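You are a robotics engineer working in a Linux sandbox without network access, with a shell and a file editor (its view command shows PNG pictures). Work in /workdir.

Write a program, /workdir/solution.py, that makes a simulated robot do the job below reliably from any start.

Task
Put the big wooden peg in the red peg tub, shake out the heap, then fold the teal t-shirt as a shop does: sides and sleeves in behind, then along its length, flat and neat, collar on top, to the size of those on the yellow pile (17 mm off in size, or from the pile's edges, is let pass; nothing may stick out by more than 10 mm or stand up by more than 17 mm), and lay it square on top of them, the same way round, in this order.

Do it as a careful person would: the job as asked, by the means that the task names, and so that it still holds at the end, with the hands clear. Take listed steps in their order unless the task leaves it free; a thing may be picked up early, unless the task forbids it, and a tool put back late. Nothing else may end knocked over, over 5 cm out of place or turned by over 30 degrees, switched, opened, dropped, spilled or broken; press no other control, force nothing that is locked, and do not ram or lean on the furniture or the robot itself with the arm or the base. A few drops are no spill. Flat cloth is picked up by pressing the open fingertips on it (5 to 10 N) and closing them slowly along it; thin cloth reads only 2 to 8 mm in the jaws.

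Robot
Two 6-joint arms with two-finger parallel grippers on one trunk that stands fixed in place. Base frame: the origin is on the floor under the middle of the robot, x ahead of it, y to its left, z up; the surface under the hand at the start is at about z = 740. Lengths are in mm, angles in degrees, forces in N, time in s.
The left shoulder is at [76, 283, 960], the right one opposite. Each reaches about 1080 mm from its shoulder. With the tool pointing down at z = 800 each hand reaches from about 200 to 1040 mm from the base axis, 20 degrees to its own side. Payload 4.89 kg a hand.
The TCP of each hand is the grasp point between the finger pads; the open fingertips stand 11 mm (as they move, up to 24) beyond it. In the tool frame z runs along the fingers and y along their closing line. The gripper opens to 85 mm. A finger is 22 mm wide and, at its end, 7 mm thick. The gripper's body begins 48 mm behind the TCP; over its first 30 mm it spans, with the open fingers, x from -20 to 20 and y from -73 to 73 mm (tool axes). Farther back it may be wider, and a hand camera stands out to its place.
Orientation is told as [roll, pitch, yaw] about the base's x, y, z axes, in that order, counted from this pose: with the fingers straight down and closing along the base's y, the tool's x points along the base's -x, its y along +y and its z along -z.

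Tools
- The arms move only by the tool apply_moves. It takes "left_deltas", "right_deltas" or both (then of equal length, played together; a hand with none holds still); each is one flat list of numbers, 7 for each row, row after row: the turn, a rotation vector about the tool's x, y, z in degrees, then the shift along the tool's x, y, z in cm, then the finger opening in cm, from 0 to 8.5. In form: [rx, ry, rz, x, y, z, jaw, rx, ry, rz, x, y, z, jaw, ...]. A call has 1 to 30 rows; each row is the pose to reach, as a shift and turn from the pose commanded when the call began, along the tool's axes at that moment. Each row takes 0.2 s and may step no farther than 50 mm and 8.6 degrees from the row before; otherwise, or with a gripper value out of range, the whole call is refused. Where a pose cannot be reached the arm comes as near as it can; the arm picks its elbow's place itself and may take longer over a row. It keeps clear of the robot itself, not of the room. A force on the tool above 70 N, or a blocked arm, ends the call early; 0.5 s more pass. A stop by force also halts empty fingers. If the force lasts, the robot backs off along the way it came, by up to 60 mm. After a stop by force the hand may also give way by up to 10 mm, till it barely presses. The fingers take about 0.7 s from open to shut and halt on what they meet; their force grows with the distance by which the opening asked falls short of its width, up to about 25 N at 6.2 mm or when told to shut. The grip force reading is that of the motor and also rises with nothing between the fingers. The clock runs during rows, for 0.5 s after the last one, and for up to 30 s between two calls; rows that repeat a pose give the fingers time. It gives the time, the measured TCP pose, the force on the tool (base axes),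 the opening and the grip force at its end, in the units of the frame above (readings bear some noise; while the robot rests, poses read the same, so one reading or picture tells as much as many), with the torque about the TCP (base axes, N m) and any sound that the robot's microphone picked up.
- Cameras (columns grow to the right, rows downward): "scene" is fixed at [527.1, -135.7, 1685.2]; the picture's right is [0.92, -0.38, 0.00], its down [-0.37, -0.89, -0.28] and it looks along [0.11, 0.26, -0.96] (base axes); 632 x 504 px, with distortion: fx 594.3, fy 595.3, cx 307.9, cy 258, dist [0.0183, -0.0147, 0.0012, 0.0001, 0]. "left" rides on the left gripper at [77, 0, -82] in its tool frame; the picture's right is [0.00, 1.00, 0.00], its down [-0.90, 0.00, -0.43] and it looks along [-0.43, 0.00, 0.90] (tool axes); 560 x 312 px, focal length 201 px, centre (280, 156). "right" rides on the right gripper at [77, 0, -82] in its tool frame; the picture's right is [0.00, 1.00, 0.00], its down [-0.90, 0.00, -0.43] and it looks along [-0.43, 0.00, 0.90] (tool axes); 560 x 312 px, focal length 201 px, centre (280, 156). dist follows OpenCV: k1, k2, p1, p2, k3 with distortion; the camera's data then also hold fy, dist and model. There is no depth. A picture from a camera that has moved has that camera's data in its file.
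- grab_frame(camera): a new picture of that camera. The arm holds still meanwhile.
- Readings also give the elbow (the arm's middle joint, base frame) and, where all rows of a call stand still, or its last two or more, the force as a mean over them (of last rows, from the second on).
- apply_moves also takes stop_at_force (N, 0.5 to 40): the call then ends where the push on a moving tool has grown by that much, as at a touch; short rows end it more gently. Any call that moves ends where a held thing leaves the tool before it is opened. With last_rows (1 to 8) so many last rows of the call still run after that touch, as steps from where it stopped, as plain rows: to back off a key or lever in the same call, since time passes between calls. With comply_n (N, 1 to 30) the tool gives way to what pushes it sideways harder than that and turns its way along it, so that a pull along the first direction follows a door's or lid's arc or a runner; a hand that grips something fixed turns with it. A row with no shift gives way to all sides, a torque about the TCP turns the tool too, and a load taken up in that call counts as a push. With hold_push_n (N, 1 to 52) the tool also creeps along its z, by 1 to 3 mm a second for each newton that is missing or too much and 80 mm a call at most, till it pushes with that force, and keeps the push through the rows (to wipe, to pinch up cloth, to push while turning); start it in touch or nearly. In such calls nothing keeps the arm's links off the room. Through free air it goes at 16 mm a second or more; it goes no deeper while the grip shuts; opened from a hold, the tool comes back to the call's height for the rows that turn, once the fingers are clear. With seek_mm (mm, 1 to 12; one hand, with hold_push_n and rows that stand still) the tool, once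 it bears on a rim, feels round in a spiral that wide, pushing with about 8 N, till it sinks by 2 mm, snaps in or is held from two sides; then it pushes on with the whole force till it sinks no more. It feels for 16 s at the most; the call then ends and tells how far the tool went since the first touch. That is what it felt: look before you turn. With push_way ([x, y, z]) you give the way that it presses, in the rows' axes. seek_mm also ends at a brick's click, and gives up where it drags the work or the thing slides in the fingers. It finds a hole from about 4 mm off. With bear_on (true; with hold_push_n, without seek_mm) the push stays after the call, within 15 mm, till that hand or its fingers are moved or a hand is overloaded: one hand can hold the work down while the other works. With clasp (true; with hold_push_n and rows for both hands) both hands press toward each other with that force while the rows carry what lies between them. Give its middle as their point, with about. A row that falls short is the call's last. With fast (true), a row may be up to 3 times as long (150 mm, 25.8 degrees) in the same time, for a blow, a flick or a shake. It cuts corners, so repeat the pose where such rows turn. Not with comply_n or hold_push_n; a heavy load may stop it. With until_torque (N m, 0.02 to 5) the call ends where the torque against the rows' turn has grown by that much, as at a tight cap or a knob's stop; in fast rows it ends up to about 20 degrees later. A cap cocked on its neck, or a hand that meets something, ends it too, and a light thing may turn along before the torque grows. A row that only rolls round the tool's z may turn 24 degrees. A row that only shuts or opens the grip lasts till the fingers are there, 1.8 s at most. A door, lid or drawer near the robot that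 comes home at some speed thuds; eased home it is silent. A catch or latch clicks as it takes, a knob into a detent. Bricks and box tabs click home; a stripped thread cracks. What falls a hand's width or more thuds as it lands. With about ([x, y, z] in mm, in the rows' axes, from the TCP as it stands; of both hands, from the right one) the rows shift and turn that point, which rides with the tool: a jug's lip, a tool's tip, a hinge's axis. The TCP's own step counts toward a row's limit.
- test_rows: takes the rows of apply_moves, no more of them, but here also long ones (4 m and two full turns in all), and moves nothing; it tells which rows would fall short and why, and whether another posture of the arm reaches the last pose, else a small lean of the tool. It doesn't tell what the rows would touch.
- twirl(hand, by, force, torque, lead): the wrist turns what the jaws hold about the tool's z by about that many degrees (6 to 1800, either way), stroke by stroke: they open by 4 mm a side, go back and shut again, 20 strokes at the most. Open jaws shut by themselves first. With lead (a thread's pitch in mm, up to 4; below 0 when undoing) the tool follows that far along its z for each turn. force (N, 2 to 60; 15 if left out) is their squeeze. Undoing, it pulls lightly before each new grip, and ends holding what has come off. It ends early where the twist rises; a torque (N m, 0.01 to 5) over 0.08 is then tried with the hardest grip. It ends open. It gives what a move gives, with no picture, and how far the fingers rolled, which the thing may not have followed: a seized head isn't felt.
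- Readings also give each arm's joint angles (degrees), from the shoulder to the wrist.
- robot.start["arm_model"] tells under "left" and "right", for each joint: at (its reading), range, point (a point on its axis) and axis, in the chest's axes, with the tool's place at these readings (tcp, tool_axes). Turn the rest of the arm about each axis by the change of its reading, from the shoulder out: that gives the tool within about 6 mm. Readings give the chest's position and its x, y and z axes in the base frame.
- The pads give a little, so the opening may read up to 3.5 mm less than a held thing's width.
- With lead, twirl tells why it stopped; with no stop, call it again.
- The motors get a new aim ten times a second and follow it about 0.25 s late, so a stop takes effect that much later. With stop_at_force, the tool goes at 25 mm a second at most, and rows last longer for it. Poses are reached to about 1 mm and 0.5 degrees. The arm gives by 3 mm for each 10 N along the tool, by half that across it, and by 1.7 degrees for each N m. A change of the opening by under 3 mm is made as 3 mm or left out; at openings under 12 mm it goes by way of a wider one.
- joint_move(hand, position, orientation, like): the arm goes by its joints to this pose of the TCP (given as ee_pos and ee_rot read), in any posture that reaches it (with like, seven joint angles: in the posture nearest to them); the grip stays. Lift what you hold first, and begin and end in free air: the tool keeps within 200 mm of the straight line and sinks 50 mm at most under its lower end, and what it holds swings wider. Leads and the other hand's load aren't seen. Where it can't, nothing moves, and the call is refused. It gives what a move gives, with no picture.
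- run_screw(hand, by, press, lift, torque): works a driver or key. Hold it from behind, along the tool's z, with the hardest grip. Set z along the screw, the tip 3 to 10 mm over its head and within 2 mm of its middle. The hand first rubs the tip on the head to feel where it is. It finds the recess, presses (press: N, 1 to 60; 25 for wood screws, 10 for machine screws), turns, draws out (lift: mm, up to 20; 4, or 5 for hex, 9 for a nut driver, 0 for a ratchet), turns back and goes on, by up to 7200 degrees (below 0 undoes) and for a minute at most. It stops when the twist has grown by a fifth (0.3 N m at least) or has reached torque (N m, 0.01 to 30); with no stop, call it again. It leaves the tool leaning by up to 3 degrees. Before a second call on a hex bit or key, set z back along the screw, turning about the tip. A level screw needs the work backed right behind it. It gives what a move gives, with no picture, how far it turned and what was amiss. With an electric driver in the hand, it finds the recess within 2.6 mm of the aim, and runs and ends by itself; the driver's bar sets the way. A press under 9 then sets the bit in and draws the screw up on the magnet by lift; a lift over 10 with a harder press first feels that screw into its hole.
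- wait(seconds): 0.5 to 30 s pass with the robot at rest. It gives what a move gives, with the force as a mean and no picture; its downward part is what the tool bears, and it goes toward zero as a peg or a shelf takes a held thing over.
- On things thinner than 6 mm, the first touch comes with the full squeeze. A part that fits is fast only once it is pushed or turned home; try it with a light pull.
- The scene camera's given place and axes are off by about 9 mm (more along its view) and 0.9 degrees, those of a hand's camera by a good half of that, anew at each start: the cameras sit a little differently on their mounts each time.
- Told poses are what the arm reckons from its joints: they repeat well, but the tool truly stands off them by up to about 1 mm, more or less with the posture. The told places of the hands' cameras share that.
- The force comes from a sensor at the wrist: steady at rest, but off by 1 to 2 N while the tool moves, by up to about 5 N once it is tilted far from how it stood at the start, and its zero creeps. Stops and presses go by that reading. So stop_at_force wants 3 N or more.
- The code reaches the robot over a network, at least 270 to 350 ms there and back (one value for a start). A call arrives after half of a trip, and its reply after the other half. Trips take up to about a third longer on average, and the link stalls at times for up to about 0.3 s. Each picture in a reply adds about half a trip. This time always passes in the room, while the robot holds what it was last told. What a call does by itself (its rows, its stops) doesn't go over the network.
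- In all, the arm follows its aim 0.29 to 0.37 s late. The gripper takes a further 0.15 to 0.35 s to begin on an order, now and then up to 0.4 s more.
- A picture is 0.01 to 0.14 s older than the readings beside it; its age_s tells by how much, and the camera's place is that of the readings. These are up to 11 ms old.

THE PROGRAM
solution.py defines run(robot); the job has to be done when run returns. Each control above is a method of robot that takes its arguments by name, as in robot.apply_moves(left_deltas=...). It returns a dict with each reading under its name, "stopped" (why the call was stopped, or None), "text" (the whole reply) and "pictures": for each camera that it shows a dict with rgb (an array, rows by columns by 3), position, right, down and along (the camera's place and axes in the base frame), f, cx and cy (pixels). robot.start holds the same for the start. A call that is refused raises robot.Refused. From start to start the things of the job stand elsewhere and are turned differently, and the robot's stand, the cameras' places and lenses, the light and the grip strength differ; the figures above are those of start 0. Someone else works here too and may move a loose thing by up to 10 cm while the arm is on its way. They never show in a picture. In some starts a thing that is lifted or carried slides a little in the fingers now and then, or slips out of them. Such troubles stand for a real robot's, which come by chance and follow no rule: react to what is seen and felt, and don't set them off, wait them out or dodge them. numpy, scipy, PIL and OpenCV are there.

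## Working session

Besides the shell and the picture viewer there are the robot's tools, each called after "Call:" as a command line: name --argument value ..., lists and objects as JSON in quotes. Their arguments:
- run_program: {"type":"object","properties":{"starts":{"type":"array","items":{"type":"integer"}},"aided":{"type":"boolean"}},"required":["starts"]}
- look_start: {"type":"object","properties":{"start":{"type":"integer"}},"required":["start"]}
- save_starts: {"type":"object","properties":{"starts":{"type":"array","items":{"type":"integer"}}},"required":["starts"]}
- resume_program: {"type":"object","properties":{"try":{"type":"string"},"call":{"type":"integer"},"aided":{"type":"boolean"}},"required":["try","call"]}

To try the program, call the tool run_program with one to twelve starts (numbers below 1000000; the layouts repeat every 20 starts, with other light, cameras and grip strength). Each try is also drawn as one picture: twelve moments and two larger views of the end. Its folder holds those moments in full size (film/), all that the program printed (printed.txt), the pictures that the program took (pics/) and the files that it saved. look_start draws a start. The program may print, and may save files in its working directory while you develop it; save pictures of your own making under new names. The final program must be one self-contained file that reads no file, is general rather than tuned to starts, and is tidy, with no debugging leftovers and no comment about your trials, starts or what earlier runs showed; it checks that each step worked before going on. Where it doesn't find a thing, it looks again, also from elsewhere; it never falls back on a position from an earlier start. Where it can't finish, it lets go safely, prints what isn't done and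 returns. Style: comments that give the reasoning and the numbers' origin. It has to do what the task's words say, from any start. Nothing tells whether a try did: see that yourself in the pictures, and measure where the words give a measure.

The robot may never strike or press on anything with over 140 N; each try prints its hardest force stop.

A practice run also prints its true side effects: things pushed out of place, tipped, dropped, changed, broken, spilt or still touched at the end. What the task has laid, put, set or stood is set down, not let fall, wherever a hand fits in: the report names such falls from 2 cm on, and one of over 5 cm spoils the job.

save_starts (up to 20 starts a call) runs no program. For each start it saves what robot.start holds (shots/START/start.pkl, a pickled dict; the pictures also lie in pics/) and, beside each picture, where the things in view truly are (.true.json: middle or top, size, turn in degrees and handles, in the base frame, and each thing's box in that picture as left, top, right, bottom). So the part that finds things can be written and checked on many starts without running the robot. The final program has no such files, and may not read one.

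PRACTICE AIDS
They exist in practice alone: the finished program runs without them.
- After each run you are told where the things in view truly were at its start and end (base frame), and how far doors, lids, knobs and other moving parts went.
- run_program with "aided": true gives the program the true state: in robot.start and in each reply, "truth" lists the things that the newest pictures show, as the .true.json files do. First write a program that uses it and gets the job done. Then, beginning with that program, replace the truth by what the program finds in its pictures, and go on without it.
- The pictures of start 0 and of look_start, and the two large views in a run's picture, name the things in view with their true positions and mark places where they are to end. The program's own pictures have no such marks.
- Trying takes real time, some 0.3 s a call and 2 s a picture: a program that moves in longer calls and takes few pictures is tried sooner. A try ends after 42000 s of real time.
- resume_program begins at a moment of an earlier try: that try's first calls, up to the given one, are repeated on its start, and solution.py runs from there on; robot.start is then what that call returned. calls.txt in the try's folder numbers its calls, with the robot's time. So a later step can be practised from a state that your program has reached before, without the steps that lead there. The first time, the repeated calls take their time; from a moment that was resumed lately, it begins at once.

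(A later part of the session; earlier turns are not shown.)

```bash
cd /workdir && cat dev/job.py
```

```text
# ---------------------------------------------------------------- the job

@dataclass(frozen=True)
class Grip:
    """Where cloth is pinched: the inner finger stays at spot, the outer one comes in from outward."""
    spot: np.ndarray
    outward: np.ndarray
    jaw: float
    near: float                              # the yaw to keep near to
    turn: float = 0.0                        # how far the hand will turn with the cloth
    step: float = 0.0                        # how much higher the inner finger rests than the outer one


@dataclass(frozen=True)
class Span:
    """Both hands holding one edge of the cloth; facing is square to it, with the left hand on the left."""
    middle: np.ndarray
    facing: float
    half: float
    yaw: dict                                # of each hand, counted from facing

    @classmethod
    def of(cls, poses, facing=0.0):
        across = (poses["left"].tip - poses["right"].tip)[:2]
        facing += wrap(bearing(across) - 90 - facing)
        return cls((poses["left"].tip + poses["right"].tip)[:2] / 2, facing, np.linalg.norm(across) / 2,
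                   {hand: pose.yaw - facing for hand, pose in poses.items()})

    def poses(self, middle, z, facing=None, lean=0.0):
        facing = self.facing if facing is None else facing
        return keep_apart({hand: Pose(at(middle + left_of(heading(facing)) * SIDE[hand] * self.half, z),
                                      float(np.clip(facing + self.yaw[hand], -140, 140)), heading(facing) * lean, 0.0)
                           for hand in HANDS})


# Poses of the left hand (x, y, height over the table, yaw, lean); the right hand mirrors them.
# The first four turn the cameras widely, which their calibration needs.
SURVEY = [(600, 330, 300, 80, (0, -10)), (560, 260, 360, 0, (-10, 0)),
          (620, 200, 210, -45, (-15, 10)), (620, 200, 320, -90, (0, 0))]
OTHER_VIEWS = [(560, 160, 380, 0, (-10, 0)), (520, 420, 300, 0, (-10, 0)), (760, 260, 380, 0, (5, 0))]
CLOTH_IN_JAWS = 0.4                          # cloth reads 1 to 8 mm, empty jaws 0


class Job:
    def __init__(self, robot):
        self.robot, self.arms = robot, Arms(robot)
        self.mount = {hand: np.zeros(6) for hand in HANDS}
        self.table = 740.0                   # as told; felt before it matters
        self.edge = self.tub = self.pile = self.peg = self.heap = self.bench = None

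    # ------------------------------------------------------------ looking and feeling

    def picture(self, hand):
        data = self.robot.grab_frame(camera=hand)["pictures"][hand]
        keep(self, hand, data)  # DEV
        return Picture.of(data, self.arms.gap(hand)).corrected(self.mount[hand])

    def overview(self, x, y, height, yaw, lean):
        self.arms.travel({hand: Pose(vec(x, SIDE[hand] * y, self.table + height), SIDE[hand] * yaw,
                                     vec(lean[0], SIDE[hand] * lean[1])) for hand in HANDS})
        return [self.picture(hand) for hand in HANDS]

    def search(self, name, find, pictures=()):
        """What find makes of the pictures, or else of new ones from elsewhere."""
        for view in (None, *OTHER_VIEWS):
            found = find(self.overview(*view) if view else pictures) if view or pictures else None
            if found is not None:
                return found
        raise Failed(f"the {name} is nowhere to be seen")

    def whole_table(self, height, step=3.0):
        return Grid(self.edge.place(300, 0), (290, 720), self.table + height, step, self.edge.axis)

    def aside(self, hand, spot):
        """Where a hand waits while the other one works at spot."""
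        y = SIDE[hand] * max(SIDE[hand] * spot[1] + 400, 150)
        return Pose(vec(520, y, self.table + 230), float(np.clip(self.arms.pose[hand].yaw, -90, 90)))

    def look_down(self, hand, spot, height, yaw):
        """A picture from straight above spot. Leaning back by 12 degrees puts the fingers out of its way."""
        pose = Pose(np.zeros(3), yaw, -12 * heading(yaw))
        pose = pose.but(tip=at(spot, self.table + height) - pose.axes @ (CAMERA_ON_TOOL - vec(0, 0, TIP)))
        self.arms.travel({hand: pose, OTHER[hand]: self.aside(OTHER[hand], spot)})
        return [self.picture(hand)]

    def feel_height(self, hand, spot, above):
        """The height of the surface at spot, felt with shut fingers from a height that is surely above it."""
        pose = Pose(at(spot, above), self.arms.pose[hand].yaw, jaw=0.0)
        self.arms.travel({hand: pose.shifted(0, 0, 50), OTHER[hand]: self.aside(OTHER[hand], spot)}, {hand: pose})
        self.arms.move({hand: pose.shifted(0, 0, -75)}, step=5, stop_at_force=4)
        touched, height = self.arms.reply["stopped"], self.arms.pose[hand].tip[2]
        self.arms.move({hand: pose.shifted(0, 0, 50)})
        if not touched:
            raise Failed("nothing is felt where a surface was seen")
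        return height

    def survey(self):
        """Calibrates the hand cameras, finds all things and feels the table's and the pile's height."""
        shots = [(hand, Picture.of(self.robot.start["pictures"][hand], self.arms.gap(hand))) for hand in HANDS]
        for view in SURVEY:
            shots += zip(HANDS, self.overview(*view))
        self.mount = calibrate(shots, self.table)
        pictures = [picture.corrected(self.mount[hand]) for hand, picture in shots]
        self.edge = find_front_edge(pictures, self.table)
        self.tub = self.search("tub", self.tub_in, pictures)
        self.pile = self.search("yellow pile", self.pile_in, pictures)
        self.peg = self.search("peg", self.peg_in, pictures)
        self.heap = self.search("teal shirt", self.shirt_in, pictures)
        spots = np.array([at(self.edge.place(u, v), 0) for u in range(50, 201, 25) for v in range(0, 351, 25)])
        room = np.min([box.distance(spots) for box in (self.tub, self.pile, self.peg, self.heap)], axis=0)
        self.table = self.feel_height("left", spots[np.argmax(room)], self.table + 35)
        # Folded cloth has hollows, so the higher of two places counts.
        self.pile = replace(self.pile, top=max(self.feel_height("right", self.pile.place(u, u), self.table + 80) for u in (-35, 35)))
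        self.measure_pile()
        log("survey", self.table, self.edge, self.tub, self.pile, self.peg)  # DEV

    def tub_in(self, pictures):
        return find_box(pictures, self.whole_table(30), is_red, 4000)

    def pile_in(self, pictures):
        return find_box(pictures, self.whole_table(40), is_yellow, 15000)

    def shirt_in(self, pictures):
        return find_box(pictures, self.whole_table(20), is_teal, 8000)

    def peg_in(self, pictures, near=None):
        grid = self.whole_table(PEG_HEIGHT, 2.0) if near is None else Grid(near, (170, 170), self.table + PEG_HEIGHT, 1.5)
        score, peg = find_peg(pictures, grid, range(0, 360, 6))
        return peg if score > 0.46 else None          # a peg scores 0.53 to 0.76, anything else under 0.39

    def measure_pile(self):
        """Looks closely at the top shirt of the pile; its outline is widest 10 mm under its top."""
        top = self.pile.top
        for _ in range(3):
            pictures = self.look_down("right", self.pile.centre, 360, wrist_yaw(bearing(self.pile.axis) + 90, 90))
            seen = find_box(pictures, Grid(self.pile.centre, (280, 280), top - 10, 1.0), is_yellow, 15000)
            seen = seen or self.search("yellow pile", self.pile_in)
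            centred = np.linalg.norm(seen.centre - self.pile.centre) < 20
            self.pile = replace(seen, top=top)
            if centred:
                self.pile = collar_end(pictures, self.pile)
                return
        raise Failed("the yellow pile cannot be made out")

    # ------------------------------------------------------------ the peg

    def look_at_tub(self, hand):
        """Measures the tub's rim, 40 mm high; tells whether something wooden lies in it."""
        for _ in range(3):
            yaw = wrist_yaw(bearing(self.tub.axis), self.arms.pose[hand].yaw)
            pictures = self.look_down(hand, self.tub.centre, 270, yaw)
            seen = find_box(pictures, Grid(self.tub.centre, (220, 220), self.table + 38, 1.0), is_red, 4000)
            seen = seen or self.search("tub", self.tub_in)
            centred = np.linalg.norm(seen.centre - self.tub.centre) < 20
            self.tub = replace(seen, top=self.table + 40)
            if centred:
                inside = Grid(seen.centre, (seen.length / 2 - 8, seen.width / 2 - 8), self.table + 25, 1.0, seen.axis)
                wood = largest_patch(is_wood(top_view(pictures, inside)[0])).sum()
                log("in tub", wood, self.tub)  # DEV
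                return wood > PEG_LENGTH * PEG_WIDTH / 3
        raise Failed("the tub cannot be made out")

    def take_peg(self, hand):
        """Grips the peg across its middle; tells whether the hand has it."""
        yaw = wrist_yaw(bearing(self.peg.axis), self.arms.pose[hand].yaw)
        peg = self.peg_in(self.look_down(hand, self.peg.centre, 240, yaw), self.peg.centre)
        self.peg = peg or self.search("peg", self.peg_in)
        if peg is None:
            return False
        # A last look from just above, for the peg may have been moved while the hand came.
        grip = Pose(at(peg.centre, self.table + 2), wrist_yaw(bearing(peg.axis), yaw), jaw=50.0)
        self.arms.move({hand: grip.shifted(0, 0, 55)})
        again = self.peg_in([self.picture(hand)], peg.centre)
        if again is None or np.linalg.norm(again.centre - peg.centre) > 8 or abs(again.axis @ peg.axis) < 0.98:
            self.peg = again or peg
            self.arms.move({hand: grip.shifted(0, 0, 130)})
            return False
        self.arms.move({hand: grip.shifted(0, 0, PEG_HEIGHT + 6)})
        self.arms.move({hand: grip}, step=6, stop_at_force=5)
        if self.arms.pose[hand].tip[2] < self.table + 7:
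            self.arms.move({hand: grip.but(jaw=0.0)})
            if abs(self.arms.gap(hand) - PEG_WIDTH) < 6:
                return True
        self.arms.move({hand: grip.shifted(0, 0, 10)}, {hand: grip.shifted(0, 0, 130)})
        return False

    def set_peg_down(self, hand):
        """Carries the peg low over the rim and lowers it till it bears on the tub's floor."""
        for _ in range(3):
            yaw = wrist_yaw(bearing(self.tub.axis), self.arms.pose[hand].yaw)
            here, over = self.arms.pose[hand], Pose(at(self.tub.centre, self.tub.top + 22), yaw, jaw=0.0)
            self.arms.move({hand: here.but(tip=at(here.tip, over.tip[2]))}, {hand: over})
            if self.arms.gap(hand) < 6:
                break
            self.arms.move({hand: over.but(tip=at(over.tip, self.table))}, step=6, stop_at_force=4)
            if self.arms.pose[hand].tip[2] < self.table + 25:
                break
            # Stopped on the rim: the tub is no longer where it was seen.
            self.arms.move({hand: over.shifted(*(55 * heading(yaw)), 70).but(lean=-12 * heading(yaw))})
            seen = find_box([self.picture(hand)], Grid(self.tub.centre, (220, 220), self.table + 38, 1.0), is_red, 4000)
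            self.tub = replace(seen or self.tub, top=self.tub.top)
        else:
            raise Failed("the peg does not go into the tub")
        opened = self.arms.pose[hand].but(jaw=PEG_WIDTH + 12)
        self.arms.move({hand: opened})
        self.arms.move({hand: opened.but(tip=at(opened.tip, self.table + 130))})

    def peg_to_tub(self):
        hand = "left" if self.tub.centre[1] + self.peg.centre[1] > 0 else "right"
        self.look_at_tub(hand)
        for _ in range(7):
            if any(self.take_peg(hand) for _ in range(3)):
                self.set_peg_down(hand)
                if self.look_at_tub(hand):
                    return
        raise Failed("the peg is not in the tub")

    # ------------------------------------------------------------ handling cloth

    @property
    def obstacles(self):
        """The tub, the pile and the board under it, which shows up to 32 mm all round and is 10 mm thick."""
        board = replace(self.pile, length=self.pile.length + 60, width=self.pile.width + 60, top=self.table + 10)
        return [self.tub, replace(self.pile, length=self.pile.length + 12, width=self.pile.width + 12), board]

    def choose_bench(self):
        """The frame in which the shirt is to lie, collar near: with room round its sleeves, and in reach."""
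        outline = ((20, 140), (60, 200), (108, 235), (170, 195), (230, 165), (300, 165), (370, 165), (435, 165))
        spots = np.array([(u, share * v) for u, v in outline for share in np.linspace(-1, 1, 7)])
        best = (-np.inf, None)
        for u, v in product(range(10, 200, 10), range(-300, 301, 5)):
            bench = Box(self.edge.place(u, v), self.edge.axis)
            points = np.c_[bench.place(spots[:, :1], spots[:, 1:]), np.full(len(spots), self.table + 5)]
            tub, pile, board = (box.distance(points).min() for box in self.obstacles)
            # Arms reach the hem well up to x = 890 and have room at the collar from x = 430 on.
            score = (min(tub - 15, pile - 15, board, 55) - 0.3 * max(bench.centre[0] + SHIRT_LENGTH - 890, 0)
                     - 0.1 * max(430 - bench.centre[0], 0) - 0.03 * abs(bench.centre[1]))
            best = max(best, (score, bench), key=lambda entry: entry[0])
        self.bench = best[1]
        log("bench", self.bench, best[0])  # DEV

    def look_at_shirt(self, spot, height=400, thick=6):
        """The shirt's outline, seen by both hands from its two sides. Thick is how high its edges are."""
        for attempt in range(4):
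            spot = vec(np.clip(spot[0], 470, 780), np.clip(spot[1], -300, 300))
            self.arms.travel({hand: Pose(at(spot + vec(0, SIDE[hand] * 125), self.table + height - 106), -SIDE[hand] * 90)
                              for hand in HANDS})
            cloth = Cloth([self.picture(hand) for hand in HANDS], Grid(spot, (400, 340), self.table + thick / 2, 1.5))
            show(self, cloth)  # DEV
            if cloth.area and cloth.whole:
                return cloth
            spot = cloth.middle if cloth.area else self.search("teal shirt", self.shirt_in).centre
            height = min(height + 70, 520)
        raise Failed("the shirt cannot be seen whole")

    def grip_poses(self, hand, grip, turns):
        """Poses for a grip as (cost, pose, outward), cheapest first.

        Both fingertips must bear on the cloth, so the hand leans only square to its closing line.
        """
        options = []
        for turn, lean in product(turns, range(-44, 45, 4)):
            outward = heading(bearing(grip.outward) + turn)
            pose = Pose(at(grip.spot + outward * grip.jaw / 2, self.table + 2 + 11 * math.sin(math.radians(abs(lean)))),
                        wrist_yaw(bearing(outward) - 90, grip.near, grip.turn),
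                        left_of(outward) * lean - outward * math.degrees(grip.step / (grip.jaw + 7)), grip.jaw)
< truncated lines 269-327 >
...and eases it again."""
        span, poses = Span.of(self.arms.pose, facing), dict(self.arms.pose)
        across = left_of(heading(span.facing))
        self.carry({hand: pose.shifted(*(across * SIDE[hand] * max(most / 2 - span.half, 1)), 0) for hand, pose in poses.items()},
                   step=step, stop_at_force=4)
        span = Span.of(self.arms.pose, facing)
        log("taut at", round(2 * span.half))  # DEV
        return replace(span, half=span.half - step)

    def shake(self, span, middle, low, high):
        """Shakes the hanging shirt twice, up and down; each turning point is given twice, as fast rows cut corners."""
        down, up = (span.poses(middle, self.table + height) for height in (low, high))
        self.carry(down, up, up, down, down, up, up, down, down, step=140, turn=24, fast=True)

    def put_down(self):
        """Lays whatever cloth the hands still hold on the table, and frees them."""
        holding = [hand for hand in HANDS if self.arms.pose[hand].jaw == 0 and self.arms.gap(hand) > CLOTH_IN_JAWS]
        if holding and max(self.arms.pose[hand].tip[2] for hand in holding) > self.table + 110:
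            height = max(self.arms.pose[hand].tip[2] for hand in holding)
            for u, z in ((60, max(height, self.table + 200)), (330, self.table + 20)):
                spot = self.bench.place(u, 0)
                if len(holding) == 2:
                    self.arms.move(Span.of(self.arms.pose).poses(spot, z, 0.0))
                else:
                    hand, = holding
                    self.arms.travel({hand: Pose(at(spot, z), self.arms.pose[hand].yaw, jaw=0.0),
                                      OTHER[hand]: self.aside(OTHER[hand], spot)})
        low = [hand for hand in HANDS if self.arms.pose[hand].tip[2] < self.table + 140]
        if low:
            self.let_go(low, vec(0, 0))

    # ------------------------------------------------------------ shaking out

    def spread_by_corners(self, pairs, skip):
        """Shakes the shirt by two far corners, the sleeves if it can, and lays it out from right to left.

        That bares the hem. Lying crosswise, it then needs just a quarter turn, whichever face is up.
        """
        plans = []
        for pair in pairs:
            left, right = sorted(pair, key=lambda corner: -corner[0] @ heading(70))
            turn = wrap(-bearing(left[0] - right[0]))
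            plan = self.plan_pinch({hand: Grip(place - 21 * outward, outward, 34, -SIDE[hand] * 45, turn)
                                    for hand, (place, outward, _) in zip(HANDS, (left, right))},
                                   turns=(0, 20, -20, 45, -45))
            plans += [plan] if plan else []
            if len(plans) > skip:
                break
        if not self.pinch(plans[-1] if plans else None, above=140):
            return
        span = Span.of(self.arms.pose, -45.0)
        # The hem, 330 mm under the sleeves, is to land wholly on the table and within 1000 mm of the left shoulder.
        x = max(self.edge.centre[0] + 170, 640)
        landing = vec(x, max(self.bench.centre[1] - 160, SHOULDER[1] - math.sqrt(1000 ** 2 - (x + SLEEVE_SPAN / 2 - SHOULDER[0]) ** 2)))
        aloft = vec(630, landing[1])
        self.carry({hand: pose.shifted(0, 0, 130) for hand, pose in self.arms.pose.items()},
                   *[span.poses(span.middle + share * (aloft - span.middle), self.table + 180 + 200 * share,
                                span.facing + share * (-90 - span.facing)) for share in (0.33, 0.67, 1.0)])
        span = self.stretch(-90.0, SLEEVE_SPAN + 30, 5.0)
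        self.shake(span, aloft, 370, 480)
        self.carry(*[span.poses(landing + vec(0, y), self.table + height)
                     for y, height in ((0, 360), (0, 310), (90, 213), (190, 117), (290, 20))])
        self.let_go(HANDS, vec(0, 0), jaw=50.0)

    def plan_hem(self, hem, face_up):
        """A pinch at both ends of the hem, if the wrists can turn the shirt's face away from the robot from there."""
        facing = bearing(hem.axis if face_up else -hem.axis)
        across = left_of(heading(facing))
        grips = {hand: Grip(hem.centre + across * SIDE[hand] * (hem.width / 2 - 15) + 20 * hem.axis, -hem.axis, 32,
                            facing - SIDE[hand] * 90, -facing) for hand in HANDS}
        return self.plan_pinch(grips) if abs(facing) < 125 else None

    def spread_by_hem(self, plan, hem, face_up):
        """Shakes the shirt by its hem and draws it up over the table's edge, which smooths it: face down, collar near."""
        if not self.pinch(plan):
            return
        span = Span.of(self.arms.pose, bearing(hem.axis if face_up else -hem.axis))
        square, middle = bearing(self.bench.axis), self.edge.local(self.bench.centre)[1]
        place = lambda u: self.edge.place(u, middle)
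        lifted = hem.place(90, 0)
        brush = not face_up
        self.carry(span.poses(lifted, self.table + 190),
                   *[span.poses(lifted + share * (place(200 if brush else 20) - lifted), self.table + 380 + 85 * share,
                                span.facing + share * (square - span.facing)) for share in np.linspace(0, 1, 5)])
        span = self.stretch(square, BODY_WIDTH + 10, 2.5)
        if brush:
            self.carry(*[span.poses(place(u), self.table + height, square)
                         for u, height in ((200, 400), (90, 250), (-50, 190), (-50, 300), (10, 460))])
        self.shake(span, place(10), 460, 550)
        # The collar's tips trail the fingers by 402 mm.
        end = self.edge.local(self.bench.centre)[0] + 402
        self.carry(*[span.poses(place(u), self.table + height, square)
                     for u, height in ((-60, 460), (-60, 140), (40, 60), (end - 60, 35), (end, 10))])
        self.let_go(HANDS, 35 * self.bench.axis, rise=0.0)

    def shake_out(self, spot):
        """Shakes the shirt till it lies flat and face down on the bench; gives its outline and frame."""
        blind, to_collar = 0, vec(0, 0)
        for _ in range(ROUNDS):
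            stage(self, "spread")  # DEV
            cloth = self.look_at_shirt(spot)
            hem = cloth.hem(to_collar)
            shirt = hem and cloth.flat_shirt(hem)
            if shirt and shirt.axis @ self.bench.axis > 0.97 and np.linalg.norm(shirt.centre - self.bench.centre) < 70:
                return cloth, shirt
            log("hem", hem, "print", cloth.print_area)  # DEV
            plan = hem and self.plan_hem(hem, cloth.face_up)
            try:
                if plan:
                    self.spread_by_hem(plan, hem, cloth.face_up)
                    to_collar = -self.bench.axis
                else:
                    self.spread_by_corners(cloth.corner_pairs(hem), blind % 3)
                    blind, to_collar = blind + 1, vec(0, 1)
            except Mishap as mishap:
                log("MISHAP", mishap)  # DEV
                self.put_down()
            spot = self.bench.place(200, 0)
        raise Failed("the shirt does not come to lie flat")

    # ------------------------------------------------------------ folding

    def fold_over(self, goals, lean, height):
        """Takes pinched cloth to goals along a flattened arc, the hands rolling over with it.

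        An arc 0.7 as high as a half circle leaves the flap slack, so that the rest is not dragged.
        """
        starts = {hand: self.arms.pose[hand] for hand in goals}
        way = max(np.linalg.norm(goals[hand] - start.tip[:2]) for hand, start in starts.items())
        legs = []
        for t in np.linspace(0, 1, 1 + max(7, round(way / 20)))[1:]:
            share = (1 - math.cos(math.pi * t)) / 2
            leg = {hand: start.but(tip=start.tip + share * (at(goals[hand], self.table + height) - start.tip)
                                   + vec(0, 0, 0.35 * way * math.sin(math.pi * t)),
                                   lean=start.lean + t * (lean[hand] - start.lean)) for hand, start in starts.items()}
            legs.append(leg)
        self.carry(*legs)

    def fold_in(self, cloth, shirt, hand, start, end, half):
        """Folds the outermost cloth between two values of u in, about a line that far from the middle."""
        side = SIDE[hand]
        outward = side * left_of(shirt.axis)
        u, v = cloth.edge(shirt, side, start, end)
        v -= 24
        along = np.arange(start, end + 1, 2.0)
        u = np.mean(along[cloth.covers(shirt.place(along[:, None], side * v))])
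        plan = self.plan_pinch({hand: Grip(shirt.place(u, side * v), outward, 36, 0.0)},
                               turns=(0, 15, -15, 30, -30, 50, -50, 80, -80))
        if not self.pinch(plan, clear_of=shirt.centre):
            return False
        log("fold in", hand, round(u), round(v), round(2 * half - v))  # DEV
        self.fold_over({hand: shirt.place(u, side * (2 * half - v))}, {hand: 30 * outward}, 16 if u > 200 else 22)
        self.let_go([hand], -14 * outward, jaw=26.0, rise=18.0)
        return True

    def fold_sides(self, cloth, shirt):
        """Folds the sides and then the sleeves onto the back; gives the strip's outline and frame."""
        width = self.pile.width
        for start, end, half in ((LOWER - 10, LOWER + 10, width / 2 - LOWER_IN), (45, 185, width / 2 - SLEEVE_IN)):
            for _ in range(3):
                undone = [hand for hand in ("right", "left") if cloth.edge(shirt, SIDE[hand], start, end)[1] > half + 35]
                if not undone:
                    break
                stage(self, "sides")  # DEV
                for hand in undone:
                    self.fold_in(cloth, shirt, hand, start, end, half)
                cloth = self.look_at_shirt(shirt.place(215, 0), 380, 18)
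                neck = cloth.neck(shirt)
                shirt = shirt if neck is None or np.linalg.norm(neck - shirt.centre) > 15 else replace(shirt, centre=neck)
                profile(cloth, shirt)  # DEV
        if max(cloth.edge(shirt, side, 0, 500)[1] for side in (1, -1)) > width / 2 + SLACK:
            raise Mishap("the sides do not stay folded")
        return cloth, cloth.centred(shirt, 50, 400)

    def fold_across(self, cloth, strip):
        """Folds the hem onto the shoulders; gives the packet's outline and frame."""
        stage(self, "across")  # DEV
        length = self.pile.length - CROSS_IN
        hem = cloth.end(strip, 0)
        left, right = cloth.sides(strip, [hem - 35])[:, 0]
        grips, goals = {}, {}
        for hand in HANDS:
            v = (left - right) / 2 + SIDE[hand] * np.clip((left + right) / 2 - 22, 52, 62)
            u = cloth.end(strip, v) - 24
            grips[hand] = Grip(strip.place(u, v), strip.axis, 36, -SIDE[hand] * 90)
            # The fold's round takes up 20 mm of cloth.
            goals[hand] = strip.place(2 * length - u + 20, v - (left - right) / 2)
        if not self.pinch(self.plan_pinch(grips)):
            raise Mishap("the hem cannot be pinched")
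        self.fold_over(goals, {hand: 40 * strip.axis - SIDE[hand] * 16 * left_of(strip.axis) for hand in HANDS}, 26)
        self.let_go(HANDS, -32 * strip.axis)
        cloth = self.look_at_shirt(strip.place(115, 0), 380, 24)
        profile(cloth, strip)  # DEV
        packet = replace(cloth.centred(strip, 50, length - 20), length=cloth.end(strip, 0))
        return cloth, packet, 2 * packet.length - hem + 20

    def lay_on_pile(self, cloth, packet, hem):
        """Lifts the packet by shoulders and hem and lays it on the pile from the near edge on, which turns it face up."""
        stage(self, "pile")  # DEV
        bite = max(hem, 12) + BITE
        left, right = cloth.sides(packet, [bite])[:, 0]
        grips = {}
        for hand in HANDS:
            v = (left - right) / 2 + SIDE[hand] * max((left + right) / 2 - 22, 54)
            jaw = bite + cloth.end(replace(packet, axis=-packet.axis), -v) + 12
            grips[hand] = Grip(packet.place(bite, v), -packet.axis, min(jaw, 80), -SIDE[hand] * 90, step=DIP)
        log("bite", round(bite), "hem", round(hem), round(left), round(right), round(jaw))  # DEV
        if not self.pinch(self.plan_pinch(grips), above=90):
            raise Mishap("the shoulders cannot be pinched")
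        span = Span.of(self.arms.pose)
        aside = packet.local(span.middle)[1]
        span = replace(span, half=span.half + 2)
        pile, hang = self.pile, packet.length - bite + 3
        facing = span.facing + wrap(bearing(pile.axis) - bearing(packet.axis))
        over = lambda u, height, lean=0.0: span.poses(pile.place(u, aside), pile.top + height, facing, lean)
        near = -packet.length / 2 - 12
        self.carry(span.poses(span.middle + 40 * packet.axis, self.table + 90),
                   span.poses(span.middle + 120 * packet.axis, self.table + hang - 10),
                   span.poses(span.middle + 130 * packet.axis, pile.top + hang + 30),
                   over(near, hang + 30), step=28)
        peek(self, "hang")  # DEV
        self.carry(over(near, hang), over(near + hang - 40, 50, -24), over(packet.length / 2 - bite, 16, -30), step=20)
        self.let_go(HANDS, 35 * pile.axis, jaw=40.0, rise=6.0)

    def look_at_packet(self):
        """The packet on the pile, each corner seen from nearly straight above."""
        pile = self.pile
        yaw = wrist_yaw(bearing(pile.axis) + 90, 90)
        pictures = [self.look_down("right", pile.place(u, v), pile.top - self.table + 320, yaw)[0]
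                    for u, v in ((-90, -60), (90, -60), (90, 60), (-90, 60))]
        return Cloth(pictures, Grid(pile.centre, (200, 180), pile.top + 14, 1.0, pile.axis))

    def check_on_pile(self):
        stage(self, "check")  # DEV
        cloth = self.look_at_packet()
        final(self, cloth)  # DEV

    def fold_and_stack(self):
        self.choose_bench()
        spot = self.heap.centre
        for _ in range(FOLDINGS):
            try:
                cloth, shirt = self.shake_out(spot)
                cloth, shirt = self.fold_sides(cloth, shirt)
                packet = self.fold_across(cloth, shirt)
                self.measure_pile()
                self.lay_on_pile(*packet)
                self.check_on_pile()
                return
            except Mishap as mishap:
                log("MISHAP", mishap)  # DEV
                trouble = mishap
                self.put_down()
                spot = self.bench.place(200, 0)
        raise Failed(str(trouble))

    def withdraw(self):
        self.put_down()
        self.arms.travel({hand: Pose(vec(480, SIDE[hand] * 330, self.table + 320), self.arms.pose[hand].yaw) for hand in HANDS})


def run(robot):
    job = Job(robot)
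    begin(job)  # DEV
    undone = ["put the peg in the tub", "fold the shirt and lay it on the pile"]
    try:
        job.survey()
        for step in (job.peg_to_tub, job.fold_and_stack):
            step()
            undone.pop(0)
    except (Failed, robot.Refused) as trouble:
        print(f"Not done: {'; '.join(undone)} ({trouble}).")
    job.withdraw()
```

Call:
run_program --starts '[160,163,166,169,161,167,173,176,162,165,171,177]' --aided true

```text
start 160: the program ran to its end; ended at 285 s after 132 calls; force stops 0; side effects: none; picture: runs/015_start160/film.png
truly, at the start (base frame, mm): big wooden peg middle [618.0, 34.0, 748.0], turned -111.0 degrees; tub top [664.0, 274.0, 744.0], turned -102.0 degrees; teal t-shirt middle [741.0, -142.0, 772.0], its own corners (two of the hem, then the upper outer ends) [[745.0, -221.0, 741.0], [737.0, -149.0, 741.0], [839.0, -93.0, 741.0], [664.0, -197.0, 741.0]], the middle of its top edge [763.0, -58.0, 745.0], 20% lying open; red peg tub middle [664.0, 274.0, 760.0], turned -102.0 degrees; folded yellow t-shirt middle [704.0, -410.0, 781.0], turned -80.0 degrees; folded yellow t-shirt middle [699.0, -417.0, 760.0], turned -83.0 degrees; airing board middle [703.0, -415.0, 745.0], turned -81.0 degrees
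truly, at the end (base frame, mm): big wooden peg middle [663.0, 276.0, 752.0], turned 170.0 degrees; tub top [663.0, 277.0, 744.0], turned -100.0 degrees; teal t-shirt middle [665.0, -444.0, 810.0], its own corners (two of the hem, then the upper outer ends) [[764.0, -357.0, 816.0], [750.0, -494.0, 801.0], [627.0, -456.0, 809.0], [641.0, -415.0, 800.0]], the middle of its top edge [730.0, -484.0, 830.0], 28% lying open; red peg tub middle [663.0, 277.0, 760.0], turned -100.0 degrees; folded yellow t-shirt middle [704.0, -410.0, 781.0], turned -80.0 degrees; folded yellow t-shirt middle [699.0, -417.0, 760.0], turned -83.0 degrees; airing board middle [703.0, -415.0, 745.0], turned -81.0 degrees
[88,87,82] [126,157,134] [78,85,91,94,101,100,79] [111,118,118,114,106,102,66] 850.0

start 163: the program ran to its end; ended at 266 s after 117 calls; force stops 0; side effects: none; picture: runs/015_start163/film.png
truly, at the start (base frame, mm): big wooden peg middle [420.0, 135.0, 748.0], turned -65.0 degrees; tub top [453.0, 322.0, 744.0], turned -95.0 degrees; teal t-shirt middle [541.0, -92.0, 772.0], its own corners (two of the hem, then the upper outer ends) [[545.0, -171.0, 741.0], [536.0, -99.0, 741.0], [639.0, -43.0, 741.0], [464.0, -147.0, 741.0]], the middle of its top edge [563.0, -8.0, 745.0], 20% lying open; red peg tub middle [453.0, 322.0, 760.0], turned -95.0 degrees; folded yellow t-shirt middle [557.0, -484.0, 781.0], turned -106.0 degrees; folded yellow t-shirt middle [550.0, -488.0, 760.0], turned -109.0 degrees; airing board middle [554.0, -488.0, 745.0], turned -108.0 degrees
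truly, at the end (base frame, mm): big wooden peg middle [458.0, 322.0, 752.0], turned -5.0 degrees; tub top [453.0, 322.0, 744.0], turned -95.0 degrees; teal t-shirt middle [538.0, -474.0, 809.0], its own corners (two of the hem, then the upper outer ends) [[654.0, -483.0, 802.0], [556.0, -574.0, 805.0], [501.0, -424.0, 818.0], [500.0, -483.0, 801.0]], the middle of its top edge [627.0, -516.0, 805.0], 25% lying open; red peg tub middle [453.0, 322.0, 760.0], turned -95.0 degrees; folded yellow t-shirt middle [557.0, -484.0, 781.0], turned -106.0 degrees; folded yellow t-shirt middle [550.0, -488.0, 760.0], turned -109.0 degrees; airing board middle [554.0, -488.0, 745.0], turned -108.0 degrees
[113,106,93] [96,102,94] [87,104,103,104,93,86,75] [87,88,87,93,97,90,81] 842.0

start 166: the program ran to its end; ended at 230 s after 103 calls; force stops 0; side effects: none; picture: runs/015_start166/film.png
truly, at the start (base frame, mm): big wooden peg middle [445.0, 244.0, 748.0], turned -87.0 degrees; tub top [519.0, 401.0, 744.0], turned -91.0 degrees; teal t-shirt middle [559.0, 2.0, 772.0], its own corners (two of the hem, then the upper outer ends) [[555.0, 81.0, 741.0], [563.0, 9.0, 741.0], [461.0, -48.0, 741.0], [636.0, 57.0, 741.0]], the middle of its top edge [537.0, -82.0, 745.0], 20% lying open; red peg tub middle [519.0, 401.0, 760.0], turned -91.0 degrees; folded yellow t-shirt middle [536.0, -334.0, 781.0], turned -68.0 degrees
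truly, at the end (base frame, mm): big wooden peg middle [520.0, 400.0, 752.0], turned -2.0 degrees; tub top [519.0, 401.0, 744.0], turned -91.0 degrees; teal t-shirt middle [552.0, 57.0, 749.0], its own corners (two of the hem, then the upper outer ends) [[764.0, 91.0, 767.0], [694.0, -28.0, 747.0], [486.0, 89.0, 752.0], [503.0, 29.0, 758.0]], the middle of its top edge [351.0, 52.0, 742.0], 50% lying open; folded yellow t-shirt middle [536.0, -334.0, 781.0], turned -68.0 degrees; folded yellow t-shirt middle [533.0, -342.0, 760.0], turned -71.0 degrees; red peg tub middle [519.0, 401.0, 760.0], turned -91.0 degrees; airing board middle [536.0, -339.0, 745.0], turned -69.0 degrees
Not done: fold the shirt and lay it on the pile (the hem cannot be pinched).

start 169: the program ran to its end; ended at 271 s after 124 calls; force stops 0; side effects: none; picture: runs/015_start169/film.png
truly, at the start (base frame, mm): big wooden peg middle [511.0, 241.0, 748.0], turned -89.0 degrees; tub top [671.0, 413.0, 744.0], turned -77.0 degrees; teal t-shirt middle [641.0, 8.0, 772.0], its own corners (two of the hem, then the upper outer ends) [[645.0, -71.0, 741.0], [637.0, 1.0, 741.0], [739.0, 57.0, 741.0], [564.0, -47.0, 741.0]], the middle of its top edge [663.0, 92.0, 745.0], 20% lying open; folded yellow t-shirt middle [676.0, -263.0, 781.0], turned -92.0 degrees; folded yellow t-shirt middle [670.0, -269.0, 760.0], turned -95.0 degrees; airing board middle [675.0, -268.0, 745.0], turned -93.0 degrees; red peg tub middle [671.0, 413.0, 760.0], turned -77.0 degrees
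truly, at the end (base frame, mm): big wooden peg middle [670.0, 412.0, 752.0], turned -166.0 degrees; tub top [671.0, 413.0, 744.0], turned -77.0 degrees; teal t-shirt middle [649.0, -262.0, 810.0], its own corners (two of the hem, then the upper outer ends) [[764.0, -243.0, 813.0], [695.0, -359.0, 802.0], [615.0, -242.0, 809.0], [621.0, -292.0, 819.0]], the middle of its top edge [757.0, -265.0, 808.0], 25% lying open; folded yellow t-shirt middle [677.0, -263.0, 781.0], turned -92.0 degrees; folded yellow t-shirt middle [671.0, -269.0, 760.0], turned -95.0 degrees; red peg tub middle [671.0, 413.0, 760.0], turned -77.0 degrees; airing board middle [675.0, -268.0, 745.0], turned -93.0 degrees
[104,99,88] [106,112,101] [102,101,100,94,88,87,87] [81,79,84,94,101,94,74] 847.0

start 161: the program ran to its end; ended at 257 s after 118 calls; force stops 0; side effects: none; picture: runs/015_start161/film.png
truly, at the start (base frame, mm): big wooden peg middle [571.0, 235.0, 748.0], turned 60.0 degrees; tub top [701.0, 423.0, 744.0], turned -68.0 degrees; teal t-shirt middle [709.0, 2.0, 772.0], its own corners (two of the hem, then the upper outer ends) [[705.0, 81.0, 741.0], [713.0, 9.0, 741.0], [611.0, -48.0, 741.0], [786.0, 57.0, 741.0]], the middle of its top edge [687.0, -82.0, 745.0], 20% lying open; red peg tub middle [701.0, 423.0, 760.0], turned -68.0 degrees
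truly, at the end (base frame, mm): big wooden peg middle [700.0, 423.0, 752.0], turned 22.0 degrees; tub top [701.0, 423.0, 744.0], turned -68.0 degrees; teal t-shirt middle [659.0, -353.0, 809.0], its own corners (two of the hem, then the upper outer ends) [[778.0, -369.0, 803.0], [737.0, -407.0, 797.0], [681.0, -375.0, 800.0], [610.0, -355.0, 797.0]], the middle of its top edge [749.0, -368.0, 803.0], 26% lying open; folded yellow t-shirt middle [683.0, -363.0, 781.0], turned -100.0 degrees; folded yellow t-shirt middle [677.0, -368.0, 760.0], turned -103.0 degrees; airing board middle [681.0, -368.0, 745.0], turned -102.0 degrees; red peg tub middle [701.0, 423.0, 760.0], turned -68.0 degrees
[108,99,85] [103,110,110] [108,110,110,101,97,90,74] [84,84,85,86,86,87,74] 839.0

start 167: the program ran to its end; ended at 262 s after 117 calls; force stops 0; side effects: none; picture: runs/015_start167/film.png
truly, at the start (base frame, mm): big wooden peg middle [577.0, 138.0, 748.0], turned -91.0 degrees; tub top [721.0, 334.0, 744.0], turned -87.0 degrees; teal t-shirt middle [691.0, -92.0, 772.0], its own corners (two of the hem, then the upper outer ends) [[695.0, -171.0, 741.0], [686.0, -99.0, 741.0], [789.0, -43.0, 741.0], [614.0, -147.0, 741.0]], the middle of its top edge [713.0, -8.0, 745.0], 20% lying open; red peg tub middle [721.0, 334.0, 760.0], turned -87.0 degrees; folded yellow t-shirt middle [673.0, -409.0, 781.0], turned -92.0 degrees
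truly, at the end (base frame, mm): big wooden peg middle [717.0, 336.0, 752.0], turned -177.0 degrees; tub top [721.0, 334.0, 744.0], turned -87.0 degrees; teal t-shirt middle [651.0, -403.0, 811.0], its own corners (two of the hem, then the upper outer ends) [[745.0, -389.0, 795.0], [689.0, -509.0, 803.0], [612.0, -381.0, 826.0], [608.0, -406.0, 811.0]], the middle of its top edge [751.0, -410.0, 798.0], 24% lying open; folded yellow t-shirt middle [674.0, -409.0, 781.0], turned -92.0 degrees; folded yellow t-shirt middle [668.0, -414.0, 760.0], turned -94.0 degrees; airing board middle [672.0, -414.0, 745.0], turned -93.0 degrees; red peg tub middle [721.0, 334.0, 760.0], turned -87.0 degrees
[100,97,92] [105,101,91] [95,97,102,102,94,90,85] [86,87,86,98,112,92,64] 841.0

start 173: the program ran to its end; ended at 272 s after 118 calls; force stops 0; side effects: none; picture: runs/015_start173/film.png
truly, at the start (base frame, mm): big wooden peg middle [465.0, 67.0, 748.0], turned -97.0 degrees; tub top [576.0, 265.0, 744.0], turned -59.0 degrees; teal t-shirt middle [609.0, -148.0, 772.0], its own corners (two of the hem, then the upper outer ends) [[605.0, -69.0, 741.0], [613.0, -141.0, 741.0], [511.0, -198.0, 741.0], [686.0, -93.0, 741.0]], the middle of its top edge [587.0, -232.0, 745.0], 20% lying open; folded yellow t-shirt middle [610.0, -442.0, 781.0], turned -109.0 degrees; red peg tub middle [576.0, 265.0, 760.0], turned -59.0 degrees; folded yellow t-shirt middle [603.0, -446.0, 760.0], turned -111.0 degrees; airing board middle [607.0, -446.0, 745.0], turned -110.0 degrees
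truly, at the end (base frame, mm): big wooden peg middle [574.0, 265.0, 752.0], turned -149.0 degrees; tub top [576.0, 265.0, 744.0], turned -59.0 degrees; teal t-shirt middle [593.0, -430.0, 808.0], its own corners (two of the hem, then the upper outer ends) [[719.0, -442.0, 825.0], [595.0, -519.0, 795.0], [543.0, -444.0, 826.0], [528.0, -414.0, 800.0]], the middle of its top edge [691.0, -452.0, 812.0], 27% lying open; folded yellow t-shirt middle [610.0, -442.0, 781.0], turned -109.0 degrees; red peg tub middle [576.0, 265.0, 760.0], turned -59.0 degrees; folded yellow t-shirt middle [603.0, -446.0, 760.0], turned -111.0 degrees; airing board middle [607.0, -446.0, 745.0], turned -110.0 degrees
[116,104,88] [103,106,97] [105,107,108,107,102,94,92] [96,106,106,99,94,85,74] 843.0

start 176: the program ran to its end; ended at 257 s after 117 calls; force stops 0; side effects: none; picture: runs/015_start176/film.png
truly, at the start (base frame, mm): big wooden peg middle [497.0, 290.0, 748.0], turned -69.0 degrees; tub top [646.0, 469.0, 744.0], turned -64.0 degrees; teal t-shirt middle [641.0, 58.0, 772.0], its own corners (two of the hem, then the upper outer ends) [[645.0, -21.0, 741.0], [637.0, 51.0, 741.0], [739.0, 107.0, 741.0], [564.0, 3.0, 741.0]], the middle of its top edge [663.0, 142.0, 745.0], 20% lying open; red peg tub middle [646.0, 469.0, 760.0], turned -64.0 degrees; folded yellow t-shirt middle [637.0, -271.0, 781.0], turned -71.0 degrees; folded yellow t-shirt middle [634.0, -278.0, 760.0], turned -74.0 degrees; airing board middle [637.0, -276.0, 745.0], turned -72.0 degrees
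truly, at the end (base frame, mm): big wooden peg middle [647.0, 468.0, 752.0], turned -154.0 degrees; tub top [646.0, 469.0, 744.0], turned -64.0 degrees; teal t-shirt middle [613.0, -274.0, 810.0], its own corners (two of the hem, then the upper outer ends) [[702.0, -223.0, 820.0], [684.0, -347.0, 815.0], [558.0, -266.0, 819.0], [580.0, -299.0, 802.0]], the middle of its top edge [699.0, -264.0, 827.0], 24% lying open; folded yellow t-shirt middle [637.0, -270.0, 781.0], turned -71.0 degrees; folded yellow t-shirt middle [634.0, -278.0, 760.0], turned -74.0 degrees; airing board middle [637.0, -276.0, 745.0], turned -72.0 degrees; red peg tub middle [646.0, 469.0, 760.0], turned -64.0 degrees
[102,101,96] [104,106,98] [97,106,104,98,94,89,88] [76,76,72,76,92,88,76] 847.0

start 162: the program ran to its end; ended at 265 s after 118 calls; force stops 0; side effects: none; picture: runs/015_start162/film.png
truly, at the start (base frame, mm): big wooden peg middle [476.0, 229.0, 748.0], turned -119.0 degrees; tub top [551.0, 404.0, 744.0], turned -89.0 degrees; teal t-shirt middle [609.0, 2.0, 772.0], its own corners (two of the hem, then the upper outer ends) [[605.0, 81.0, 741.0], [613.0, 9.0, 741.0], [511.0, -48.0, 741.0], [686.0, 57.0, 741.0]], the middle of its top edge [587.0, -82.0, 745.0], 20% lying open; red peg tub middle [551.0, 404.0, 760.0], turned -89.0 degrees; folded yellow t-shirt middle [555.0, -330.0, 781.0], turned -77.0 degrees; folded yellow t-shirt middle [551.0, -337.0, 760.0], turned -79.0 degrees; airing board middle [555.0, -335.0, 745.0], turned -78.0 degrees
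truly, at the end (base frame, mm): big wooden peg middle [549.0, 403.0, 752.0], turned -179.0 degrees; tub top [551.0, 404.0, 744.0], turned -89.0 degrees; teal t-shirt middle [535.0, -329.0, 811.0], its own corners (two of the hem, then the upper outer ends) [[626.0, -294.0, 808.0], [626.0, -369.0, 799.0], [567.0, -356.0, 811.0], [495.0, -362.0, 817.0]], the middle of its top edge [626.0, -318.0, 803.0], 22% lying open; folded yellow t-shirt middle [556.0, -330.0, 781.0], turned -77.0 degrees; folded yellow t-shirt middle [551.0, -337.0, 760.0], turned -79.0 degrees; red peg tub middle [551.0, 404.0, 760.0], turned -89.0 degrees; airing board middle [555.0, -335.0, 745.0], turned -78.0 degrees
[95,93,90] [102,102,87] [100,102,103,101,89,85,74] [70,86,82,80,78,77,70] 841.0

start 165: the program ran to its end; ended at 291 s after 120 calls; force stops 0; side effects: none; picture: runs/015_start165/film.png
truly, at the start (base frame, mm): big wooden peg middle [634.0, 290.0, 748.0], turned -114.0 degrees; tub top [712.0, 475.0, 744.0], turned -101.0 degrees; teal t-shirt middle [759.0, 52.0, 772.0], its own corners (two of the hem, then the upper outer ends) [[755.0, 131.0, 741.0], [763.0, 59.0, 741.0], [661.0, 2.0, 741.0], [836.0, 107.0, 741.0]], the middle of its top edge [737.0, -32.0, 745.0], 20% lying open; folded yellow t-shirt middle [725.0, -249.0, 781.0], turned -65.0 degrees; red peg tub middle [712.0, 475.0, 760.0], turned -101.0 degrees; folded yellow t-shirt middle [722.0, -256.0, 760.0], turned -67.0 degrees; airing board middle [726.0, -254.0, 745.0], turned -66.0 degrees
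truly, at the end (base frame, mm): big wooden peg middle [711.0, 475.0, 752.0], turned 170.0 degrees; tub top [712.0, 475.0, 744.0], turned -101.0 degrees; teal t-shirt middle [649.0, 120.0, 755.0], its own corners (two of the hem, then the upper outer ends) [[545.0, 133.0, 747.0], [588.0, 23.0, 754.0], [652.0, 104.0, 745.0], [677.0, 102.0, 767.0]], the middle of its top edge [539.0, 128.0, 742.0], 24% lying open; folded yellow t-shirt middle [725.0, -249.0, 781.0], turned -65.0 degrees; folded yellow t-shirt middle [722.0, -256.0, 760.0], turned -67.0 degrees; airing board middle [726.0, -254.0, 745.0], turned -66.0 degrees; red peg tub middle [712.0, 475.0, 760.0], turned -101.0 degrees
Not done: fold the shirt and lay it on the pile (the shoulders cannot be pinched).

start 171: the program ran to its end; ended at 261 s after 117 calls; force stops 0; side effects: none; picture: runs/015_start171/film.png
truly, at the start (base frame, mm): big wooden peg middle [390.0, 191.0, 748.0], turned 130.0 degrees; tub top [499.0, 391.0, 744.0], turned -84.0 degrees; teal t-shirt middle [541.0, 8.0, 772.0], its own corners (two of the hem, then the upper outer ends) [[545.0, -71.0, 741.0], [537.0, 1.0, 741.0], [639.0, 57.0, 741.0], [464.0, -47.0, 741.0]], the middle of its top edge [563.0, 92.0, 745.0], 20% lying open; folded yellow t-shirt middle [581.0, -279.0, 781.0], turned -87.0 degrees; folded yellow t-shirt middle [576.0, -285.0, 760.0], turned -90.0 degrees; red peg tub middle [499.0, 391.0, 760.0], turned -84.0 degrees; airing board middle [580.0, -284.0, 745.0], turned -88.0 degrees
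truly, at the end (base frame, mm): big wooden peg middle [499.0, 390.0, 752.0], turned -173.0 degrees; tub top [499.0, 391.0, 744.0], turned -84.0 degrees; teal t-shirt middle [554.0, -275.0, 808.0], its own corners (two of the hem, then the upper outer ends) [[649.0, -272.0, 802.0], [623.0, -356.0, 803.0], [529.0, -239.0, 818.0], [534.0, -297.0, 817.0]], the middle of its top edge [670.0, -286.0, 809.0], 25% lying open; folded yellow t-shirt middle [582.0, -279.0, 781.0], turned -87.0 degrees; red peg tub middle [499.0, 391.0, 760.0], turned -84.0 degrees; folded yellow t-shirt middle [576.0, -285.0, 760.0], turned -90.0 degrees; airing board middle [580.0, -284.0, 745.0], turned -88.0 degrees
[93,92,90] [109,111,110] [97,95,98,98,94,89,79] [89,90,91,87,87,87,79] 837.0

start 177: the program ran to its end; ended at 242 s after 107 calls; force stops 0; side effects: none; picture: runs/015_start177/film.png
truly, at the start (base frame, mm): big wooden peg middle [502.0, 260.0, 748.0], turned 26.0 degrees; tub top [650.0, 463.0, 744.0], turned -118.0 degrees; teal t-shirt middle [641.0, 58.0, 772.0], its own corners (two of the hem, then the upper outer ends) [[645.0, -21.0, 741.0], [637.0, 51.0, 741.0], [739.0, 107.0, 741.0], [564.0, 3.0, 741.0]], the middle of its top edge [663.0, 142.0, 745.0], 20% lying open; red peg tub middle [650.0, 463.0, 760.0], turned -118.0 degrees; folded yellow t-shirt middle [673.0, -226.0, 781.0], turned -82.0 degrees
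truly, at the end (base frame, mm): big wooden peg middle [650.0, 465.0, 752.0], turned -28.0 degrees; teal t-shirt middle [558.0, 179.0, 755.0], its own corners (two of the hem, then the upper outer ends) [[427.0, 195.0, 747.0], [504.0, 89.0, 748.0], [600.0, 212.0, 751.0], [583.0, 162.0, 752.0]], the middle of its top edge [456.0, 167.0, 742.0], 25% lying open; folded yellow t-shirt middle [673.0, -226.0, 781.0], turned -82.0 degrees; folded yellow t-shirt middle [669.0, -232.0, 760.0], turned -85.0 degrees; red peg tub middle [650.0, 463.0, 760.0], turned -118.0 degrees; airing board middle [673.0, -231.0, 745.0], turned -84.0 degrees
Not done: fold the shirt and lay it on the pile (the shoulders cannot be pinched).
```

```bash
cd /workdir && cat dev/maps.py && python3 dev/maps.py 015 160,163,169,161,167,173,176,162,171 check 330 165 3; ls runs/015_start160
```

```text
# maps.py run_prefix starts(comma) [cols width]: one row of cropped maps per start
import sys,glob,os,cv2,numpy as np
def crop(f,half):
    im=cv2.imread(f); t=(im[...,1].astype(int)-im[...,2]>12).astype(np.uint8); t=cv2.morphologyEx(t,cv2.MORPH_OPEN,np.ones((5,5)))
    n,l,st,ce=cv2.connectedComponentsWithStats(t); k=1+np.argmax(st[1:,4]) if n>1 else 0
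    sc=1.5 if im.shape[0]>450 else 1.0; h=int(half/sc)
    o=cv2.getRectSubPix(im,(2*h,2*h),(float(st[k,0]+st[k,2]/2),float(st[k,1]+st[k,3]/2)))
    return o
if __name__=='__main__':
    pre,ss=sys.argv[1],sys.argv[2].split(','); pat=sys.argv[3] if len(sys.argv)>3 else ''; w=int(sys.argv[4]) if len(sys.argv)>4 else 200; half=int(sys.argv[5]) if len(sys.argv)>5 else 270; cols=int(sys.argv[6]) if len(sys.argv)>6 else 0
    import re; rows=[]
    for s in ss:
        r=[]
        for f in sorted(glob.glob(f'/workdir/runs/{pre}_start{s}/map*.png')):
            if re.search(pat,os.path.basename(f)):
                im=cv2.resize(crop(f,half),(w,w),interpolation=cv2.INTER_AREA if w<2*half/1.5 else cv2.INTER_CUBIC); cv2.putText(im,s+' '+os.path.basename(f)[3:-4],(3,12),0,0.4,(0,255,255),1); r.append(im)
        rows.append(r)
    if cols: a=sum(rows,[]); rows=[a[i:i+cols] for i in range(0,len(a),cols)]
    n=max(map(len,rows)); cv2.imwrite('/workdir/v/a.png',np.vstack([np.hstack(r+[np.zeros((w,w,3),np.uint8)]*(n-len(r))) for r in rows]))
01_survey_left.json
01_survey_left.png
02_survey_right.json
02_survey_right.png
03_survey_left.json
03_survey_left.png
04_survey_right.json
04_survey_right.png
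05_survey_left.json
05_survey_left.png
06_survey_right.json
06_survey_right.png
07_survey_left.json
07_survey_left.png
08_survey_right.json
08_survey_right.png
09_survey_right.json
09_survey_right.png
10_survey_left.json
10_survey_left.png
11_survey_left.json
11_survey_left.png
12_survey_left.json
12_survey_left.png
13_survey_left.json
13_survey_left.png
14_survey_left.json
14_survey_left.png
15_survey_left.json
15_survey_left.png
16_survey_left.json
16_survey_left.png
17_spread_left.json
17_spread_left.png
18_spread_right.json
18_spread_right.png
19_spread_left.json
19_spread_left.png
20_spread_right.json
20_spread_right.png
21_spread_left.json
21_spread_left.png
22_spread_right.json
22_spread_right.png
23_spread_left.json
23_spread_left.png
24_spread_right.json
24_spread_right.png
25_sides_left.json
25_sides_left.png
26_sides_right.json
26_sides_right.png
27_sides_left.json
27_sides_left.png
28_sides_right.json
28_sides_right.png
29_across_left.json
29_across_left.png
30_across_right.json
30_across_right.png
31_across_right.json
31_across_right.png
32_hang_left.json
32_hang_left.png
33_hang_right.json
33_hang_right.png
34_check_right.json
34_check_right.png
35_check_right.json
35_check_right.png
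36_check_right.json
36_check_right.png
37_check_right.json
37_check_right.png
calls.txt
film
film.png
log.txt
map18_spread.png
map20_spread.png
map22_spread.png
map24_spread.png
map26_sides.png
map28_sides.png
map30_across.png
map37_check.png
pics
printed.txt
solution.py
```

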